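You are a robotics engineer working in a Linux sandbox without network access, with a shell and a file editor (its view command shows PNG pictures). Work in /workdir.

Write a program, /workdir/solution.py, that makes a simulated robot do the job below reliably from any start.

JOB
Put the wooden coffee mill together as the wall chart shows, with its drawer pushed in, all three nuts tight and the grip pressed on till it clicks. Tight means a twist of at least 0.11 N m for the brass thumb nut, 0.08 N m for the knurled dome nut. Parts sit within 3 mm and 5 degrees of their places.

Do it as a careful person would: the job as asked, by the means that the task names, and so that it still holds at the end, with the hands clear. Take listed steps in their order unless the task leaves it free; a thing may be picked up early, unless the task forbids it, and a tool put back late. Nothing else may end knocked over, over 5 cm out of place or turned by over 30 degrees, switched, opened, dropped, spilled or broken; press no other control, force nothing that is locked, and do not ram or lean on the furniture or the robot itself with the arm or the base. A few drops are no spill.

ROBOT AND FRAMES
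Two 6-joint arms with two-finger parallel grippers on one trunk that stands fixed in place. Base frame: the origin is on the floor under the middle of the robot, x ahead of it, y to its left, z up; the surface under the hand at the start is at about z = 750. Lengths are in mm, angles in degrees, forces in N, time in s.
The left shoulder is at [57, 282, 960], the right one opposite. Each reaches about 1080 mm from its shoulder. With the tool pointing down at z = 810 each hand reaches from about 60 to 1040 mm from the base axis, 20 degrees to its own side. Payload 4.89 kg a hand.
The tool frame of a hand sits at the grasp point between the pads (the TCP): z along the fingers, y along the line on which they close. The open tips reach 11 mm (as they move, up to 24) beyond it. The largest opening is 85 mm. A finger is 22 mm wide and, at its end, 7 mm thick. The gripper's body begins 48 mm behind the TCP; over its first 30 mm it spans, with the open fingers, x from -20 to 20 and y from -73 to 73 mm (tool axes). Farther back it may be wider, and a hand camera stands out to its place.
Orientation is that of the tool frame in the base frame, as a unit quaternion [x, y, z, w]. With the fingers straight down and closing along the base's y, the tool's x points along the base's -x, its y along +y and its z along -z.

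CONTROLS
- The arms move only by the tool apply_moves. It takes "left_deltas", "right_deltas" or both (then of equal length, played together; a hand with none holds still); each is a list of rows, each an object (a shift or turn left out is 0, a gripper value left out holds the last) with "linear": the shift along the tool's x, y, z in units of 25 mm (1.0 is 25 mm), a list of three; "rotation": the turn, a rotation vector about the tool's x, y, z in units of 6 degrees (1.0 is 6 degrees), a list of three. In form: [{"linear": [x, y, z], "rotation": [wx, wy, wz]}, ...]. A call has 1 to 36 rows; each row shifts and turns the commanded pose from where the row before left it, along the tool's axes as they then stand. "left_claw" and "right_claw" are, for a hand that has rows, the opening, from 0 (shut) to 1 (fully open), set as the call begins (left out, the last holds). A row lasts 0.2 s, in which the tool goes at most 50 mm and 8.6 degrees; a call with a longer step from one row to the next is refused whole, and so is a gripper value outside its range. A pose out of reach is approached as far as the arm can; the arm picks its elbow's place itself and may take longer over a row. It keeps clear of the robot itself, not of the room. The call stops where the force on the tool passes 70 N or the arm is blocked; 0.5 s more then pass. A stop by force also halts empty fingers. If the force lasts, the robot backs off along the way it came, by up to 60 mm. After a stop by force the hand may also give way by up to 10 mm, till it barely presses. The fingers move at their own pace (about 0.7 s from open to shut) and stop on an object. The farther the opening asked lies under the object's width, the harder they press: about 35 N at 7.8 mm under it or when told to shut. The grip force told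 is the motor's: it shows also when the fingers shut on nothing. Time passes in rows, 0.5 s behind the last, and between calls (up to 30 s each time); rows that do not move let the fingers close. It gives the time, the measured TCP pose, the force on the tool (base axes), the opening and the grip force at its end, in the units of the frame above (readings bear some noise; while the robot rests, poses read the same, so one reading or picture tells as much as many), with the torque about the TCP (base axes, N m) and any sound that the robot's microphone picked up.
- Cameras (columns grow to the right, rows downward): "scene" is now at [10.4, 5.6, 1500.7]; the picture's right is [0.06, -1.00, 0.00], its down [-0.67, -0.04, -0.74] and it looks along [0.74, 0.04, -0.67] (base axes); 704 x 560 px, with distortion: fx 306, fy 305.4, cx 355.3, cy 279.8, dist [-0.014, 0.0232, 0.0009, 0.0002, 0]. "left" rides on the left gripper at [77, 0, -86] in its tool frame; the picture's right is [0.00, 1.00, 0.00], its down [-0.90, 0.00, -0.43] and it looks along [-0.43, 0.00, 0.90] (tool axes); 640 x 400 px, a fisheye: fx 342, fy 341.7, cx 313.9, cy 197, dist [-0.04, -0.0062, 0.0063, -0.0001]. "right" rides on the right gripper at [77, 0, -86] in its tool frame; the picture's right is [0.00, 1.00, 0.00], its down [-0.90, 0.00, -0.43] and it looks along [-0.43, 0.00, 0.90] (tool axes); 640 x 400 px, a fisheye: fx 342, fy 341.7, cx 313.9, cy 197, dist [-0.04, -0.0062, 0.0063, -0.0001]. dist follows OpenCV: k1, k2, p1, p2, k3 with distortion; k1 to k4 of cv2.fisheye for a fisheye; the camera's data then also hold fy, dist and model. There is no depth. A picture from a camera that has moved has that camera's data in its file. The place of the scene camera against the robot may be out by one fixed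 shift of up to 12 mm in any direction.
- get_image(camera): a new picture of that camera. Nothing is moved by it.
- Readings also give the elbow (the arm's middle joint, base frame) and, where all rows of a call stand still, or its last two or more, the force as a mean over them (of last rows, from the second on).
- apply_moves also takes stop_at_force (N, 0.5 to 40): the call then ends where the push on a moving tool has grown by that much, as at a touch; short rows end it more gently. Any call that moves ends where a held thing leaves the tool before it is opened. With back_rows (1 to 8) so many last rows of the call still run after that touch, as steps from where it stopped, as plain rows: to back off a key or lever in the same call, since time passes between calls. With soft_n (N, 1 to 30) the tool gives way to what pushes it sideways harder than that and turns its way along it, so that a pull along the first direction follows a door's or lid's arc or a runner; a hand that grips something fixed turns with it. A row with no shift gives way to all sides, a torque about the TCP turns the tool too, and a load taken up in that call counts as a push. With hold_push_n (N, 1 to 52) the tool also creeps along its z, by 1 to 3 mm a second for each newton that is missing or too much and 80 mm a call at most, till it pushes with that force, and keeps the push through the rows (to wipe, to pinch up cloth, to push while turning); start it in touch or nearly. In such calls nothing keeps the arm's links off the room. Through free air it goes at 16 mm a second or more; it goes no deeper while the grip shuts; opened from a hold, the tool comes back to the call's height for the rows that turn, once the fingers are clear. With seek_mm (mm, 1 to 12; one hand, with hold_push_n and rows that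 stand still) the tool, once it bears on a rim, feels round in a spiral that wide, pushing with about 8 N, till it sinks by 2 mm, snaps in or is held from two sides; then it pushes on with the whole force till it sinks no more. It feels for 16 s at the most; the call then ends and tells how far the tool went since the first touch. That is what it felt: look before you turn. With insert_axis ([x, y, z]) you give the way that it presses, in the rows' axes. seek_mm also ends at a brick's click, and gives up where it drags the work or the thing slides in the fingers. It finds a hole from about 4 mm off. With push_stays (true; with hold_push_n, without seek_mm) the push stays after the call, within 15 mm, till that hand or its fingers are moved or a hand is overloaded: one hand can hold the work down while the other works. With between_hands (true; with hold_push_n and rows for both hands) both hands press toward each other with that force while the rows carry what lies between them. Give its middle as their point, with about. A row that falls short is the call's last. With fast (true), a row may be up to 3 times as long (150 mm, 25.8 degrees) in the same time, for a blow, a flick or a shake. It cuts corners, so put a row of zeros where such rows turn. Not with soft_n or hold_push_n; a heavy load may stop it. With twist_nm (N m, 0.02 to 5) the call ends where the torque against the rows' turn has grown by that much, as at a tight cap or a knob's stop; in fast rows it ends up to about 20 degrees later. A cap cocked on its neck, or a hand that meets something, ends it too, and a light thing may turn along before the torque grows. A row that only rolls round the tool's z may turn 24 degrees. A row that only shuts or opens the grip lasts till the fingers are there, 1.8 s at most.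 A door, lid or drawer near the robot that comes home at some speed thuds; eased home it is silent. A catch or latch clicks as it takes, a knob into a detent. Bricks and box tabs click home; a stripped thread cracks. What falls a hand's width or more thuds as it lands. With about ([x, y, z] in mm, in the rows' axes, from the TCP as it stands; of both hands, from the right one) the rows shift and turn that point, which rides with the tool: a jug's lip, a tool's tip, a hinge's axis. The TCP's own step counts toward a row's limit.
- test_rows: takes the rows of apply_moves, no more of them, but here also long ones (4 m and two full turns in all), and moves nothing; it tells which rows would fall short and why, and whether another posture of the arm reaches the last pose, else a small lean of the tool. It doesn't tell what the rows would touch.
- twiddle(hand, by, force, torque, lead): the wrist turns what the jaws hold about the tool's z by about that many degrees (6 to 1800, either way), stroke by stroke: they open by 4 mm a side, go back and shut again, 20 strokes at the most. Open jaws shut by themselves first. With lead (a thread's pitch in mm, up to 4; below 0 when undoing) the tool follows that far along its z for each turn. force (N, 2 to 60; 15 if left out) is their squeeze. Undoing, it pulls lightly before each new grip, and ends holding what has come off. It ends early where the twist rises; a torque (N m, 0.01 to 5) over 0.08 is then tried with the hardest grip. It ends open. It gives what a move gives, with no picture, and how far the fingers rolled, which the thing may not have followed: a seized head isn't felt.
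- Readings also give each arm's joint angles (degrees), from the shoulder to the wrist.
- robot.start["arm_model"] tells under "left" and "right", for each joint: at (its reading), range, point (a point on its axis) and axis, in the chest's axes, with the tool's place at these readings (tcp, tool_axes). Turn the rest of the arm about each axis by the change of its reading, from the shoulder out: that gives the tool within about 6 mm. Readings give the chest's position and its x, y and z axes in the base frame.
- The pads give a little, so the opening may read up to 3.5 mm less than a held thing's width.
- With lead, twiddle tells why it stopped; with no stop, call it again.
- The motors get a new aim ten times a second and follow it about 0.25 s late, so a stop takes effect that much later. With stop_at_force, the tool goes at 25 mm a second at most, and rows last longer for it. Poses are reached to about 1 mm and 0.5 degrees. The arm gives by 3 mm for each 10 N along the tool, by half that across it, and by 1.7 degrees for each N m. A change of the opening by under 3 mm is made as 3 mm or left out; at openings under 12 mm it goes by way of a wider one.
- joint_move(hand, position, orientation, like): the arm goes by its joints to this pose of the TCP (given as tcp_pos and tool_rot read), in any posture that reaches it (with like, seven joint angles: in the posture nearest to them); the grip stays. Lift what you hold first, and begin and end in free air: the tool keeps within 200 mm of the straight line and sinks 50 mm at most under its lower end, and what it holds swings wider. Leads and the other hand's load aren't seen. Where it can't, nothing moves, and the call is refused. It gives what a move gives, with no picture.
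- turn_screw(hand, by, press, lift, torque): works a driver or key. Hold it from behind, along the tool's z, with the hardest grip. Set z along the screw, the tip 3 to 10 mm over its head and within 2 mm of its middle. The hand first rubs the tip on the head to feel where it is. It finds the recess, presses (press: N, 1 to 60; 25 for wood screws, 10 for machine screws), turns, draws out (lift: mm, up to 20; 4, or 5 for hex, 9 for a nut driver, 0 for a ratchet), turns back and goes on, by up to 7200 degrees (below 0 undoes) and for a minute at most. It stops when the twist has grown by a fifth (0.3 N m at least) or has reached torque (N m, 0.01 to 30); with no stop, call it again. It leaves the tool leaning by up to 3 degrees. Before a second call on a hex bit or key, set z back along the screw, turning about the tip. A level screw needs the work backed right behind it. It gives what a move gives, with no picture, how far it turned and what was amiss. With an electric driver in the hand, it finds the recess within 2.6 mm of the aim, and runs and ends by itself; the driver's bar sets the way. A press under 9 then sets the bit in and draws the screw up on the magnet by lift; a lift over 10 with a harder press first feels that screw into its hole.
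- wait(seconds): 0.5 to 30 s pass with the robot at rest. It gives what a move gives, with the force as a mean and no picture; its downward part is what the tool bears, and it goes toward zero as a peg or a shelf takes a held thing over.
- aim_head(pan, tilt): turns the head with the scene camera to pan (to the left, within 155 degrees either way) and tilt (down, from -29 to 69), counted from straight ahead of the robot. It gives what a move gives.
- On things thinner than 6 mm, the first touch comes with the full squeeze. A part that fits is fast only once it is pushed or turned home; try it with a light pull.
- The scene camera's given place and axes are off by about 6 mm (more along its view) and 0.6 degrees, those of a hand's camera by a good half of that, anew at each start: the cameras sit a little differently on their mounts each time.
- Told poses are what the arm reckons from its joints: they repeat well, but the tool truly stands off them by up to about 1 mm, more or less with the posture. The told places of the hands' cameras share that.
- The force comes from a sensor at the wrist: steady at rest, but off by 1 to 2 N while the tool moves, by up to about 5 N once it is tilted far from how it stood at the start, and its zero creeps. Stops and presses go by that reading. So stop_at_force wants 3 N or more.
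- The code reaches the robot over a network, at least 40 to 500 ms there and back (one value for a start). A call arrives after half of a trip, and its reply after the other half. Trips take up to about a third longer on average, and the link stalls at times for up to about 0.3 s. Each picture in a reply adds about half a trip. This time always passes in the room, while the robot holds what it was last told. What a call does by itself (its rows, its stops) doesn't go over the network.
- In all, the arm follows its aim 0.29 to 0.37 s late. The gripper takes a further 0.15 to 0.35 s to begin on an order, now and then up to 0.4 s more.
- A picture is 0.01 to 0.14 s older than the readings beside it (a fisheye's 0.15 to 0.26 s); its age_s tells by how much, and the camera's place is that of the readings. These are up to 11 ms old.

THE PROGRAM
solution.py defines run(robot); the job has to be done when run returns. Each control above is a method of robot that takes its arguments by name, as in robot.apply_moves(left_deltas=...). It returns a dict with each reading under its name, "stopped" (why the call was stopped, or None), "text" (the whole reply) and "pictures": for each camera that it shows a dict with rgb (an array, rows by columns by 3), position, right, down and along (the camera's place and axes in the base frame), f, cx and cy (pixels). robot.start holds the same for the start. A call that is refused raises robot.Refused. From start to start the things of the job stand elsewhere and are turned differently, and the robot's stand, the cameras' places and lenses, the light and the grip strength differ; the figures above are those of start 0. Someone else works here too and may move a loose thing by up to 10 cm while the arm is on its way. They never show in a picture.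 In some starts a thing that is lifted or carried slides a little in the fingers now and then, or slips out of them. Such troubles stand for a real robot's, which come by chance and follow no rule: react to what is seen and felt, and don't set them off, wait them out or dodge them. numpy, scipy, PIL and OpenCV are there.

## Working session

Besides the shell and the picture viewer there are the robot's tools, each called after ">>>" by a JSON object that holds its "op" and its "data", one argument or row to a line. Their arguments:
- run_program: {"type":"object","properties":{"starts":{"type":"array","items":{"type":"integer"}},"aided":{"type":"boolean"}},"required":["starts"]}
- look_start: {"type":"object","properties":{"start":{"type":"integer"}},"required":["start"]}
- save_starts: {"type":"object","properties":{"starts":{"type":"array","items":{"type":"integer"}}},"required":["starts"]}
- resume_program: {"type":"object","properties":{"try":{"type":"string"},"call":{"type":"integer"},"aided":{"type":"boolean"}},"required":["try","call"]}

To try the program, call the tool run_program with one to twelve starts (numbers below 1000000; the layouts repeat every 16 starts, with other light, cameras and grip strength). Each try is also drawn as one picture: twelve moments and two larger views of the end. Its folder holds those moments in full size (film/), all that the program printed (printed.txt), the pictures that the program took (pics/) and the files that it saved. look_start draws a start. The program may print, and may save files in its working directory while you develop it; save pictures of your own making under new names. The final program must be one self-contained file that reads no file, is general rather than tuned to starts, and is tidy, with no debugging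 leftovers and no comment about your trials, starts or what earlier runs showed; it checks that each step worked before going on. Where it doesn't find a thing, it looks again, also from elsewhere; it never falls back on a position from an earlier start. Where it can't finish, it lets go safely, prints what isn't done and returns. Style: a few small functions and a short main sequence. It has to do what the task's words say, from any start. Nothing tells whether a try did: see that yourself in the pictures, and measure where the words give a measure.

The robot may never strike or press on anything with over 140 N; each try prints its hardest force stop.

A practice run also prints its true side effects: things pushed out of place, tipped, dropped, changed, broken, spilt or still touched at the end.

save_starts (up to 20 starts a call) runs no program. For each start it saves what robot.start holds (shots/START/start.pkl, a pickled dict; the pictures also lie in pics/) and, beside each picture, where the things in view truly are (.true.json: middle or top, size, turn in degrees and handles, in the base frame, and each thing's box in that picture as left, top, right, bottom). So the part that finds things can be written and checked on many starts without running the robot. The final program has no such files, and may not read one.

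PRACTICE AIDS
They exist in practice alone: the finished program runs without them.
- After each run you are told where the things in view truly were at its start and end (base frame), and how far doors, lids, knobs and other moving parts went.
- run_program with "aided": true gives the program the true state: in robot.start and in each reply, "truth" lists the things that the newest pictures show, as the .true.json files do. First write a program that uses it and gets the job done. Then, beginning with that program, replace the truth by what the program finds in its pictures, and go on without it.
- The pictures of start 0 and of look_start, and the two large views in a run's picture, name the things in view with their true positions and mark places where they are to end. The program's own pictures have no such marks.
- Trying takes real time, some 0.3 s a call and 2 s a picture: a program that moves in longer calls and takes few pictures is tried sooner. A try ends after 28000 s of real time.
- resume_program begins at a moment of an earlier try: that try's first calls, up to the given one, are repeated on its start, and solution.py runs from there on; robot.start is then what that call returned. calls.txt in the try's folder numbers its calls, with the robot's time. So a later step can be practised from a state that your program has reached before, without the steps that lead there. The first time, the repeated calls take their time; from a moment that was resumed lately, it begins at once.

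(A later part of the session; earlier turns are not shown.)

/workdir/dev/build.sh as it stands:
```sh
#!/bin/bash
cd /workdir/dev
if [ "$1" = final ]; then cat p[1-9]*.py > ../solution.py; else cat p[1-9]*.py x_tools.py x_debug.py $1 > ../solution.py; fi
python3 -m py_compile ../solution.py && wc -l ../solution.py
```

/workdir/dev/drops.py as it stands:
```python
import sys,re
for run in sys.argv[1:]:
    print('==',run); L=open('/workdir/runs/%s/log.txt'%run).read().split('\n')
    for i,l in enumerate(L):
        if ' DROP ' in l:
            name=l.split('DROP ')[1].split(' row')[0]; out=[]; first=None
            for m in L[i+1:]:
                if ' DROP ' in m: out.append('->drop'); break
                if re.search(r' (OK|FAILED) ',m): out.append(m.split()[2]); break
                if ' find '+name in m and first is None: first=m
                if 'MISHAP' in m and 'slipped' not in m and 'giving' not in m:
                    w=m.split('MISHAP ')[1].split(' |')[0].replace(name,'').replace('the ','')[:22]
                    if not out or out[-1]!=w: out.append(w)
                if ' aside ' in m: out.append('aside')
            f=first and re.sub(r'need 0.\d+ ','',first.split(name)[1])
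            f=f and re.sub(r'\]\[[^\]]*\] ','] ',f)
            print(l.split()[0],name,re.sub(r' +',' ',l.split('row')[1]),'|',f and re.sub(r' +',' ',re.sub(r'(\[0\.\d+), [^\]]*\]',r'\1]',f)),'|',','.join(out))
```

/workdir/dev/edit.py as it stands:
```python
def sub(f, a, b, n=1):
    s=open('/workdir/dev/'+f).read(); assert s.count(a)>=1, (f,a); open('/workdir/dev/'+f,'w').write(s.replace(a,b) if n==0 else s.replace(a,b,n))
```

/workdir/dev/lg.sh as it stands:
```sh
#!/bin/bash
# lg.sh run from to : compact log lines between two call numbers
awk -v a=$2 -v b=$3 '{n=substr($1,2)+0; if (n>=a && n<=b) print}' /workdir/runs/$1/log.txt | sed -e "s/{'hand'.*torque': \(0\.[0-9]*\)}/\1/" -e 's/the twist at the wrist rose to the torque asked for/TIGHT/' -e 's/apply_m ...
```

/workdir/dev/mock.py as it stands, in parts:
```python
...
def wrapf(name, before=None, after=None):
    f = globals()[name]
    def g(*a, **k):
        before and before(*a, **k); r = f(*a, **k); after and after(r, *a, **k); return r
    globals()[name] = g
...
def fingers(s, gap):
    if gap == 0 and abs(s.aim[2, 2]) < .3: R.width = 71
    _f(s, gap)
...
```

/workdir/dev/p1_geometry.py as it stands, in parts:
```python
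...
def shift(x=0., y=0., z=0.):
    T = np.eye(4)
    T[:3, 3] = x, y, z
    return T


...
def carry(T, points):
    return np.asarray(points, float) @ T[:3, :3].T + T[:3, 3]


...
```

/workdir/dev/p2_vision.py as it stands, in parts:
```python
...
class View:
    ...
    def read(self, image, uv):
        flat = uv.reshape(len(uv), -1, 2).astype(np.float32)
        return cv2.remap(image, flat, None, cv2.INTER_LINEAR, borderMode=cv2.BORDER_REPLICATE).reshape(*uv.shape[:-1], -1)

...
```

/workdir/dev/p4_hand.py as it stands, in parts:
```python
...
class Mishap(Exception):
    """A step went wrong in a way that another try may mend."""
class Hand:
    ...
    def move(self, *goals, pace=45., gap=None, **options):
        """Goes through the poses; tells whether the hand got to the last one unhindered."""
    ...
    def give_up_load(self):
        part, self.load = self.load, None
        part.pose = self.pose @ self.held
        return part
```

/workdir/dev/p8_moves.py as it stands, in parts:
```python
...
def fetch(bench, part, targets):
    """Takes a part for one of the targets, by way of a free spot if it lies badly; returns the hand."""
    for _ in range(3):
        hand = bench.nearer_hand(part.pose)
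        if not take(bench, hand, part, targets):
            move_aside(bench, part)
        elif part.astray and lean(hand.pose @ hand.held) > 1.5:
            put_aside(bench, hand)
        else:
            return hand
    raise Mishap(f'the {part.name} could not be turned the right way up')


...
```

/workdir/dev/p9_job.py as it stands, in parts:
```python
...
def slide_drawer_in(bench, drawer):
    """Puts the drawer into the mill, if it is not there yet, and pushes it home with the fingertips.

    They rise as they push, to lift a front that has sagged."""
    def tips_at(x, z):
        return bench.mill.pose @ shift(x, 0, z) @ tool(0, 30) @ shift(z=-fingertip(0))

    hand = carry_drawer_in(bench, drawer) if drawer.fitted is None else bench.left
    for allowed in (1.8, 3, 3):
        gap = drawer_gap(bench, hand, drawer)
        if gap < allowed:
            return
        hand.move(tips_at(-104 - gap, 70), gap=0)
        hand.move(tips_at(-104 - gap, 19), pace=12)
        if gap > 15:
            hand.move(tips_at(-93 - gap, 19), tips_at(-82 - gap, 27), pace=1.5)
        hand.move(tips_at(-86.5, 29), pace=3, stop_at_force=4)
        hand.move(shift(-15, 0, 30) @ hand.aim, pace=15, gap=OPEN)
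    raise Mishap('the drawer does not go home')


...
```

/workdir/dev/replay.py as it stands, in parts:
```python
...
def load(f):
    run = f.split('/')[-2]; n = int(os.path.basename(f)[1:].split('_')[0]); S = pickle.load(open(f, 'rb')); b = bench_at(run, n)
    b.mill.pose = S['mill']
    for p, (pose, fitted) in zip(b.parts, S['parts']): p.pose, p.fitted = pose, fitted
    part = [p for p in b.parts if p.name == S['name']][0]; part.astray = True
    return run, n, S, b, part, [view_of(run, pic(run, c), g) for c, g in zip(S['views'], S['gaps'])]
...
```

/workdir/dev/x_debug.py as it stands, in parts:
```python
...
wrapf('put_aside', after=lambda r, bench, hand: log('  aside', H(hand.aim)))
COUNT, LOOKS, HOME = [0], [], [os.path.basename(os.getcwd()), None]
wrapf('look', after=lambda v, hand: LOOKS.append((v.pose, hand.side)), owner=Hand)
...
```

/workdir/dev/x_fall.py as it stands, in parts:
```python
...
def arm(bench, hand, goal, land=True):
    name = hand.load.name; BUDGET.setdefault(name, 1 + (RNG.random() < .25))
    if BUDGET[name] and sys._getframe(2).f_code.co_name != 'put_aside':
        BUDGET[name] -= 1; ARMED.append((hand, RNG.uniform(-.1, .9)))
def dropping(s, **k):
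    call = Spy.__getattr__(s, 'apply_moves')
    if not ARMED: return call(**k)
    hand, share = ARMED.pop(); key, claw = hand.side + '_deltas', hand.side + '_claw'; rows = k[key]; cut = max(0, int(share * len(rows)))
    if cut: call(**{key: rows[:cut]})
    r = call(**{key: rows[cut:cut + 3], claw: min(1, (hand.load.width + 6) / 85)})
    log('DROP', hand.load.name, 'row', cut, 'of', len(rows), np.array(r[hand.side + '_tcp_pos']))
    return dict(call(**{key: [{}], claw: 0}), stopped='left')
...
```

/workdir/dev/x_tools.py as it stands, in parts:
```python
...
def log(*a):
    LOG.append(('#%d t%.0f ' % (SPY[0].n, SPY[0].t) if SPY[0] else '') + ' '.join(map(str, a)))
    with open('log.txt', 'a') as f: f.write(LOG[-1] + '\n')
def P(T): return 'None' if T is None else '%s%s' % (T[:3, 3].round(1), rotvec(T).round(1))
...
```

>>> {"op": "resume_program", "data": {
  "try": "030_start108",
  "call": 101,
  "aided": true
}}

```text
start 108: the program ran to its end; ended at 315 s after 43 calls; force stops 0; side effects: none; picture: runs/031_start108/film.png
truly, at the start (base frame, mm): coffee mill body middle [845.0, 75.0, 820.0], turned -92.0 degrees; grounds drawer middle [869.0, 281.0, 773.0], turned -90.0 degrees; black bridge middle [844.0, 187.0, 765.0], turned 0.0 degrees; mill spindle middle [877.0, -165.0, 813.0], turned -90.0 degrees; grinding ring middle [949.0, -161.0, 764.0], turned -90.0 degrees; copper hopper middle [937.0, -63.0, 773.0], turned -90.0 degrees; white spacer middle [767.0, -185.0, 760.0], turned 63.0 degrees; setting wheel middle [820.0, -74.0, 758.0], turned 81.0 degrees; mill crank middle [864.0, -73.0, 765.0], turned -90.0 degrees; brass thumb nut middle [774.0, 309.0, 761.0], turned -90.0 degrees; brass thumb nut middle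 [774.0, 257.0, 761.0], turned -90.0 degrees; knurled dome nut middle [815.0, -159.0, 764.0], turned -90.0 degrees; wooden crank grip middle [710.0, -2.0, 763.0], turned -140.0 degrees; mug middle [820.0, 395.0, 797.0], turned 110.0 degrees; left mill tray middle [844.0, 247.0, 756.0], turned -90.0 degrees; bar spoon middle [775.0, -360.0, 754.0], turned 88.0 degrees
truly, at the end (base frame, mm): coffee mill body middle [764.0, 72.0, 820.0], turned -90.0 degrees; grounds drawer middle [743.0, 71.0, 781.0], turned -90.0 degrees; black bridge middle [844.0, 187.0, 765.0], turned 0.0 degrees; mill spindle middle [877.0, -165.0, 813.0], turned -90.0 degrees; grinding ring middle [949.0, -161.0, 764.0], turned -90.0 degrees; copper hopper middle [937.0, -63.0, 773.0], turned -90.0 degrees; white spacer middle [767.0, -185.0, 760.0], turned 63.0 degrees; setting wheel middle [820.0, -74.0, 758.0], turned 81.0 degrees; mill crank middle [864.0, -73.0, 765.0], turned -90.0 degrees; brass thumb nut middle [774.0, 309.0, 761.0], turned -90.0 degrees; brass thumb nut middle [774.0, 257.0, 761.0], turned -90.0 degrees; knurled dome nut middle [815.0, -159.0, 764.0], turned -90.0 degrees; wooden crank grip middle [653.0, -166.0, 766.0], turned 45.0 degrees; mug middle [820.0, 395.0, 797.0], turned 110.0 degrees; left mill tray middle [844.0, 247.0, 756.0], turned -90.0 degrees; bar spoon middle [775.0, -360.0, 754.0], turned 88.0 degrees
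Mishap: the drawer does not go home
The coffee mill is put together.
```

```bash
cd /workdir/dev; ./lg.sh 031_start108 100 150 200; ls ../runs/031_start108/*.jpg | xargs -n1 basename | tr '\n' ' '
```

```text
#101 t0 STEP slide_drawer_in drawer wall 183
#105 t242 mill True 0.55 moved [-0.5 -1.1] [732.5 71.1 750. ][ 0. 0. -0.9] ERR [-3.5 -0.9 1. ] (true z750.0 yaw -90.0 tilt 0)
#105 t242 gap 46.9 0.57 ERR [46.8 -0.5 -0.8] (true z754.0 yaw -90.0 tilt 6)
#114 t261 mill False 0.36 moved [-1.3 0.6] [759.9 72.8 750. ][ 0. 0. -0.3] ERR [-4.1 0.8 1. ] (true z750.0 yaw -90.0 tilt 0)
#114 t261 gap 20.7 0.72 ERR [20.1 1.9 -0.8] (true z762.0 yaw -89.0 tilt 0)
#124 t280 mill True 0.51 moved [-0.3 0.1] [759.5 72.9 750. ][ 0. 0. -0.9] ERR [-4.5 0.9 1. ] (true z750.0 yaw -90.0 tilt 0)
#124 t280 gap 6.3 0.58 ERR [-5.2 2.2 -0.8] (true z762.0 yaw -90.0 tilt 0)
#128 t289 MISHAP the drawer does not go home | last fit 0.58
#132 t293 mill True 0.46 moved [ 0.2 -0.3] [759.7 72.6 750. ][ 0. 0. -0.9] ERR [-4.3 0.6 1. ] (true z750.0 yaw -90.0 tilt 0)
#132 t293 gap 5.9 0.61 ERR [-5. 1.9 -0.8] (true z762.0 yaw -90.0 tilt 0)
#140 t306 mill True 0.48 moved [ 0.8 -0.1] [760.5 72.4 750. ][ 0. 0. -1.2] ERR [-3.5 0.4 1. ] (true z750.0 yaw -90.0 tilt 0)
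#140 t306 gap 0.7 0.71 ERR [-4.3 1.9 -0.8] (true z762.0 yaw -90.0 tilt 0)
#144 t315 END wall 252 cpu 6 mem 216
o105_mill.jpg o114_mill.jpg o124_mill.jpg o132_mill.jpg o140_mill.jpg 
```

```bash
cd /workdir/dev; python3 - <<'E'
exec(open('/workdir/dev/edit.py').read())
sub('p9_job.py', "hand.move(tips_at(-93 - gap, 19), tips_at(-82 - gap, 27), pace=1.5)", "hand.move(tips_at(-93 - gap, 18), tips_at(-80 - gap, 30), pace=1.5)")
sub('p9_job.py', "    They rise as they push, to lift a front that has sagged.", "    They rise as they begin to push, to lift a front that has sagged.")
sub('x_fall.py', "    name = hand.load.name; BUDGET.setdefault(name, 1 + (RNG.random() < .25))\n", "    name = hand.load.name; BUDGET.setdefault(name, 1)\n")
sub('x_fall.py', "        BUDGET[name] -= 1; ARMED.append((hand, RNG.uniform(-.1, .9)))\n", """        BUDGET[name] -= 1
        if hand.load.shape.radius > 25 or RNG.random() < .3: return ARMED.append((hand, RNG.uniform(.15, .7)))
        a = np.radians(RNG.uniform(45, 125)); v = np.array([np.cos(a), np.sin(a) * hand.outward]); v = v / abs(v).max() * (63 + hand.load.shape.radius + RNG.uniform(0, 14))
        now = carry(hand.aim @ hand.held, hand.load.shape.middle); spot = shift(*(bench.mill.pose[:2, 3] + v - now[:2])) @ hand.aim
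        _bring(bench, hand, spot, land=False); hand.move(shift(z=8) @ spot, pace=4, stop_at_force=3); hand.move(shift(z=3) @ hand.aim)
        log('DROP', name, 'row corner', v, hand.aim[:3, 3]); hand.fingers(hand.load.width + 5); hand.give_up_load(); raise Mishap('the %s slipped' % name)
_bring = bring
""")
sub('x_debug.py', "COUNT, LOOKS", "wrapf('drag_out', before=lambda b, part: log('  DRAG', part.name, P(part.pose)), after=lambda r, b, part: log('  dragged', P(part.pose)))\nCOUNT, LOOKS")
E
./build.sh x_fall.py; cd /tmp; export OMP_NUM_THREADS=1; timeout 500 python3 /workdir/dev/mock.py 3 2>&1 | tail -5 | cut -c1-200
```

```text
1677 ../solution.py
   dome nut         right cost 2.3 [ 765. -159.  781.] y75 t0 tips [-0.  0.  3.] rel [ -25. -229.]
   grip             right cost 5.2 [ 594. -151.  778.] y120 t-41 tips [ 3.1 -0.8 17.5] rel [-179. -250.]
        put [674.  -6. 951.] y45 t35
The coffee mill is put together.
   sim 471 cpu 15 mem 210
```

```bash
cd /workdir/dev; python3 - <<'E'
exec(open('/workdir/dev/edit.py').read())
sub('p8_moves.py', """returns the hand.\"\"\"
    for _ in range(3):""", """returns the hand.\"\"\"
    for _ in range(4):""")
E
./build.sh x_fall.py
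```

```text
1677 ../solution.py
```

>>> {"op": "run_program", "data": {
  "starts": [300,301,302,303,304,305],
  "aided": true
}}

```text
start 300: the simulator could not run this start; take another

start 301: the program ran to its end; ended at 2709 s after 1130 calls; force stops 0; side effects: none; picture: runs/032_start301/film.png
truly, at the start (base frame, mm): coffee mill body middle [790.0, 70.0, 820.0], turned -90.0 degrees; grounds drawer middle [819.0, 281.0, 773.0], turned -90.0 degrees; black bridge middle [794.0, 187.0, 765.0], turned 0.0 degrees; mill spindle middle [827.0, -165.0, 813.0], turned -90.0 degrees; grinding ring middle [899.0, -161.0, 764.0], turned -90.0 degrees; copper hopper middle [887.0, -63.0, 773.0], turned -90.0 degrees; white spacer middle [715.0, -39.0, 760.0], turned -113.0 degrees; setting wheel middle [765.0, -45.0, 758.0], turned -90.0 degrees; mill crank middle [814.0, -73.0, 765.0], turned -90.0 degrees; brass thumb nut middle [724.0, 309.0, 761.0], turned -90.0 degrees; brass thumb nut middle [724.0, 257.0, 761.0], turned -90.0 degrees; knurled dome nut middle [765.0, -159.0, 764.0], turned -90.0 degrees; wooden crank grip middle [732.0, -112.0, 767.0], turned -29.0 degrees; mug middle [770.0, 395.0, 797.0], turned 110.0 degrees; left mill tray middle [794.0, 247.0, 756.0], turned -90.0 degrees; tall glass middle [790.0, 500.0, 825.0], turned -90.0 degrees
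truly, at the end (base frame, mm): 
 drawer slipped out of the fingers
Mishap: the spindle slipped out of the fingers
Mishap: the fingers met something beside the spindle
Mishap: there was no way to take the spindle where it lay
Mishap: there was no way to take the spindle where it lay
Mishap: there was no way to take the spindle where it lay
Mishap: there was no way to take the spindle where it lay
Mishap: there was no way to take the spindle where it lay
Mishap: there was no way to take the spindle where it lay
Mishap: the grinding ring slipped out of the fingers
Mishap: the hopper slipped out of the fingers
Mishap: the bridge slipped out of the fingers
Mishap: the left thumb nut slipped
Mishap: the right thumb nut slipped out of the fingers
Mishap: the fingers did not get the right thumb nut
Mishap: the right thumb nut could not be turned the right way up
Mishap: the right thumb nut could not be turned the right way up
Mishap: the right thumb nut could not be turned the right way up
Mishap: the right thumb nut could not be turned the right way up
Mishap: the right thumb nut could not be turned the right way up
Mishap: the right thumb nut could not be turned the right way up
Mishap: there was no way to take the spacer where it lay
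Mishap: there was no way to take the spacer where it lay
Mishap: there was no way to take the spacer where it lay
Mishap: the fingers met something beside the spacer
Mishap: there was no way to take the spacer where it lay
Mishap: there was no way to take the spacer where it lay
Mishap: there was no way to take the spacer where it lay
Mishap: there was no way to take the spacer where it lay
Mishap: the setting wheel is not where it was
Mishap: there was no way to take the setting wheel where it lay
Mishap: the setting wheel slipped out of the fingers
Mishap: there was no way to take the setting wheel where it lay
Mishap: there was no way to take the setting wheel where it lay
Mishap: the crank slipped out of the fingers
Mishap: there was no way to take the crank where it lay
Mishap: the dome nut slipped
Mishap: there was no way to take the grip where it lay
Mishap: the fingers met something beside the grip
Mishap: there was no way to take the grip where it lay
Mishap: there was no way to take the grip where it lay
Mishap: there was no way to take the grip where it lay
Mishap: there was no way to take the grip where it lay
Mishap: there was no way to take the grip where it lay
Mishap: there was no way to take the grip where it lay
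The coffee mill is put together.

start 302: the simulator could not run this start; take another

start 303: the program ran to its end; ended at 2541 s after 876 calls; force stops 0; side effects: none; picture: runs/032_start303/film.png
truly, at the start (base frame, mm): coffee mill body middle [842.0, -72.0, 820.0], turned -92.0 degrees; grounds drawer middle [869.0, 131.0, 773.0], turned -90.0 degrees; black bridge middle [844.0, 37.0, 765.0], turned 0.0 degrees; mill spindle middle [877.0, -315.0, 813.0], turned -90.0 degrees; grinding ring middle [949.0, -311.0, 764.0], turned -90.0 degrees; copper hopper middle [937.0, -213.0, 773.0], turned -90.0 degrees; white spacer middle [774.0, -222.0, 760.0], turned -42.0 degrees; setting wheel middle [815.0, -195.0, 758.0], turned -90.0 degrees; mill crank middle [864.0, -223.0, 765.0], turned -90.0 degrees; brass thumb nut middle [774.0, 159.0, 761.0], turned -90.0 degrees; brass thumb nut middle [774.0, 107.0, 761.0], turned -90.0 degrees; knurled dome nut middle [825.0, -288.0, 764.0], turned 79.0 degrees; wooden crank grip middle [779.0, -328.0, 767.0], turned 41.0 degrees; mug middle [820.0, 245.0, 797.0], turned 110.0 degrees; bar spoon middle [775.0, -510.0, 754.0], turned 88.0 degrees; blue ice cream ball middle [863.0, -420.0, 779.0], turned -10.0 degrees
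truly, at the end (base frame, mm): 
Mishap: the drawer slipped out of the fingers
Mishap: the spindle slipped out of the fingers
Mishap: the grinding ring slipped out of the fingers
Mishap: there was no way to take the grinding ring where it lay
Mishap: there was no way to take the grinding ring where it lay
Mishap: there was no way to take the grinding ring where it lay
Mishap: there was no way to take the grinding ring where it lay
Mishap: there was no way to take the grinding ring where it lay
Mishap: there was no way to take the grinding ring where it lay
Mishap: there was no way to take the grinding ring where it lay
Mishap: the hopper slipped out of the fingers
Mishap: the bridge slipped out of the fingers
Mishap: the left thumb nut slipped out of the fingers
Mishap: the right thumb nut slipped
Mishap: there was no way to take the right thumb nut where it lay
Mishap: there was no way to take the right thumb nut where it lay
Mishap: the spacer slipped
Mishap: there was no way to take the spacer where it lay
Mishap: there was no way to take the spacer where it lay
Mishap: there was no way to take the spacer where it lay
Mishap: there was no way to take the spacer where it lay
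Mishap: there was no way to take the spacer where it lay
Mishap: the setting wheel slipped
Mishap: the setting wheel is not where it was
Mishap: the crank slipped out of the fingers
Mishap: the dome nut slipped out of the fingers
Mishap: the fingers did not get the dome nut
Mishap: there was no way to take the dome nut where it lay
Mishap: the fingers did not get the dome nut
Mishap: the dome nut is not where it was
Mishap: the fingers did not get the dome nut
Mishap: the dome nut is not where it was
Mishap: there was no way to take the dome nut where it lay
Mishap: the grip slipped out of the fingers
The coffee mill is put together.

start 304: the simulator could not run this start; take another

start 305: the program ran to its end; ended at 3345 s after 1144 calls; force stops 0; side effects: yoghurt open was pushed out of place; picture: runs/032_start305/film.png
truly, at the start (base frame, mm): coffee mill body middle [840.0, -30.0, 820.0], turned -90.0 degrees; grounds drawer middle [869.0, 181.0, 773.0], turned -90.0 degrees; black bridge middle [844.0, 87.0, 765.0], turned 0.0 degrees; mill spindle middle [877.0, -265.0, 813.0], turned -90.0 degrees; grinding ring middle [949.0, -261.0, 764.0], turned -90.0 degrees; copper hopper middle [937.0, -163.0, 773.0], turned -90.0 degrees; white spacer middle [768.0, -266.0, 760.0], turned -77.0 degrees; setting wheel middle [815.0, -145.0, 758.0], turned -90.0 degrees; mill crank middle [864.0, -173.0, 765.0], turned -90.0 degrees; brass thumb nut middle [771.0, 137.0, 761.0], turned -21.0 degrees; brass thumb nut middle [742.0, 62.0, 757.0], turned -92.0 degrees; knurled dome nut middle [823.0, -280.0, 764.0], turned -77.0 degrees; wooden crank grip middle [717.0, -108.0, 763.0], turned -104.0 degrees; bar spoon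 middle [775.0, -460.0, 754.0], turned 88.0 degrees; mug middle [820.0, 295.0, 797.0], turned 110.0 degrees; left mill tray middle [844.0, 147.0, 756.0], turned -90.0 degrees
truly, at the end (base frame, mm): coffee mill body middle [738.0, -32.0, 820.0], turned -88.0 degrees; grounds drawer middle [716.0, -32.0, 781.0], turned -88.0 degrees; black bridge middle [886.0, 16.0, 754.0], turned -1.0 degrees; mill spindle middle [738.0, -32.0, 863.0], turned 77.0 degrees; grinding ring middle [738.0, -32.0, 834.0], turned 2.0 degrees; copper hopper middle [857.0, -63.0, 769.0], turned -73.0 degrees; white spacer middle [773.0, -105.0, 756.0], turned -54.0 degrees; setting wheel middle [617.0, -185.0, 754.0], turned 63.0 degrees; mill crank middle [689.0, -324.0, 762.0], turned -132.0 degrees; brass thumb nut middle [745.0, 11.0, 846.0], turned -98.0 degrees; brass thumb nut middle [656.0, 208.0, 757.0], turned -94.0 degrees; knurled dome nut middle [709.0, -124.0, 761.0], turned -103.0 degrees; wooden crank grip middle [813.0, -134.0, 767.0], turned 99.0 degrees; bar spoon middle [775.0, -460.0, 754.0], turned 88.0 degrees; mug middle [820.0, 295.0, 797.0], turned 110.0 degrees; blue ice cream ball middle [863.0, -370.0, 779.0], turned -10.0 degrees
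dge where it lay
Mishap: there was no way to take the bridge where it lay
Mishap: there was no way to take the bridge where it lay
Mishap: there was no way to take the bridge where it lay
Mishap: the left thumb nut slipped
Mishap: the fingers met something beside the left thumb nut
Mishap: the right thumb nut is not where it was
Mishap: the right thumb nut slipped out of the fingers
Mishap: there was no way to take the right thumb nut where it lay
Mishap: there was no way to take the right thumb nut where it lay
Mishap: the right thumb nut is stuck
Mishap: there was no way to take the right thumb nut where it lay
Mishap: the right thumb nut is not where it was
Mishap: the right thumb nut is not where it was
Mishap: the spacer slipped
Mishap: there was no way to take the spacer where it lay
Mishap: there was no way to take the spacer where it lay
Mishap: there was no way to take the spacer where it lay
Mishap: there was no way to take the spacer where it lay
Mishap: there was no way to take the spacer where it lay
Mishap: there was no way to take the spacer where it lay
Mishap: there was no way to take the spacer where it lay
Mishap: the setting wheel slipped out of the fingers
Mishap: the crank slipped out of the fingers
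Mishap: there was no way to take the crank where it lay
Mishap: there was no way to take the crank where it lay
Mishap: there was no way to take the crank where it lay
Mishap: there was no way to take the crank where it lay
Mishap: there was no way to take the crank where it lay
Mishap: there was no way to take the crank where it lay
Mishap: there was no way to take the crank where it lay
Mishap: the dome nut slipped
Mishap: there was no way to take the dome nut where it lay
Mishap: there was no way to take the dome nut where it lay
Mishap: the dome nut is not where it was
Mishap: there was no way to take the dome nut where it lay
Mishap: there was no way to take the dome nut where it lay
Mishap: there was no way to take the dome nut where it lay
Mishap: there was no way to take the dome nut where it lay
Mishap: the grip slipped
Mishap: there was no way to take the grip where it lay
Mishap: there was no way to take the grip where it lay
Mishap: there was no way to take the grip where it lay
Mishap: there was no way to take the grip where it lay
Mishap: there was no way to take the grip where it lay
Mishap: there was no way to take the grip where it lay
Mishap: there was no way to take the grip where it lay
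The coffee mill is put together.
```

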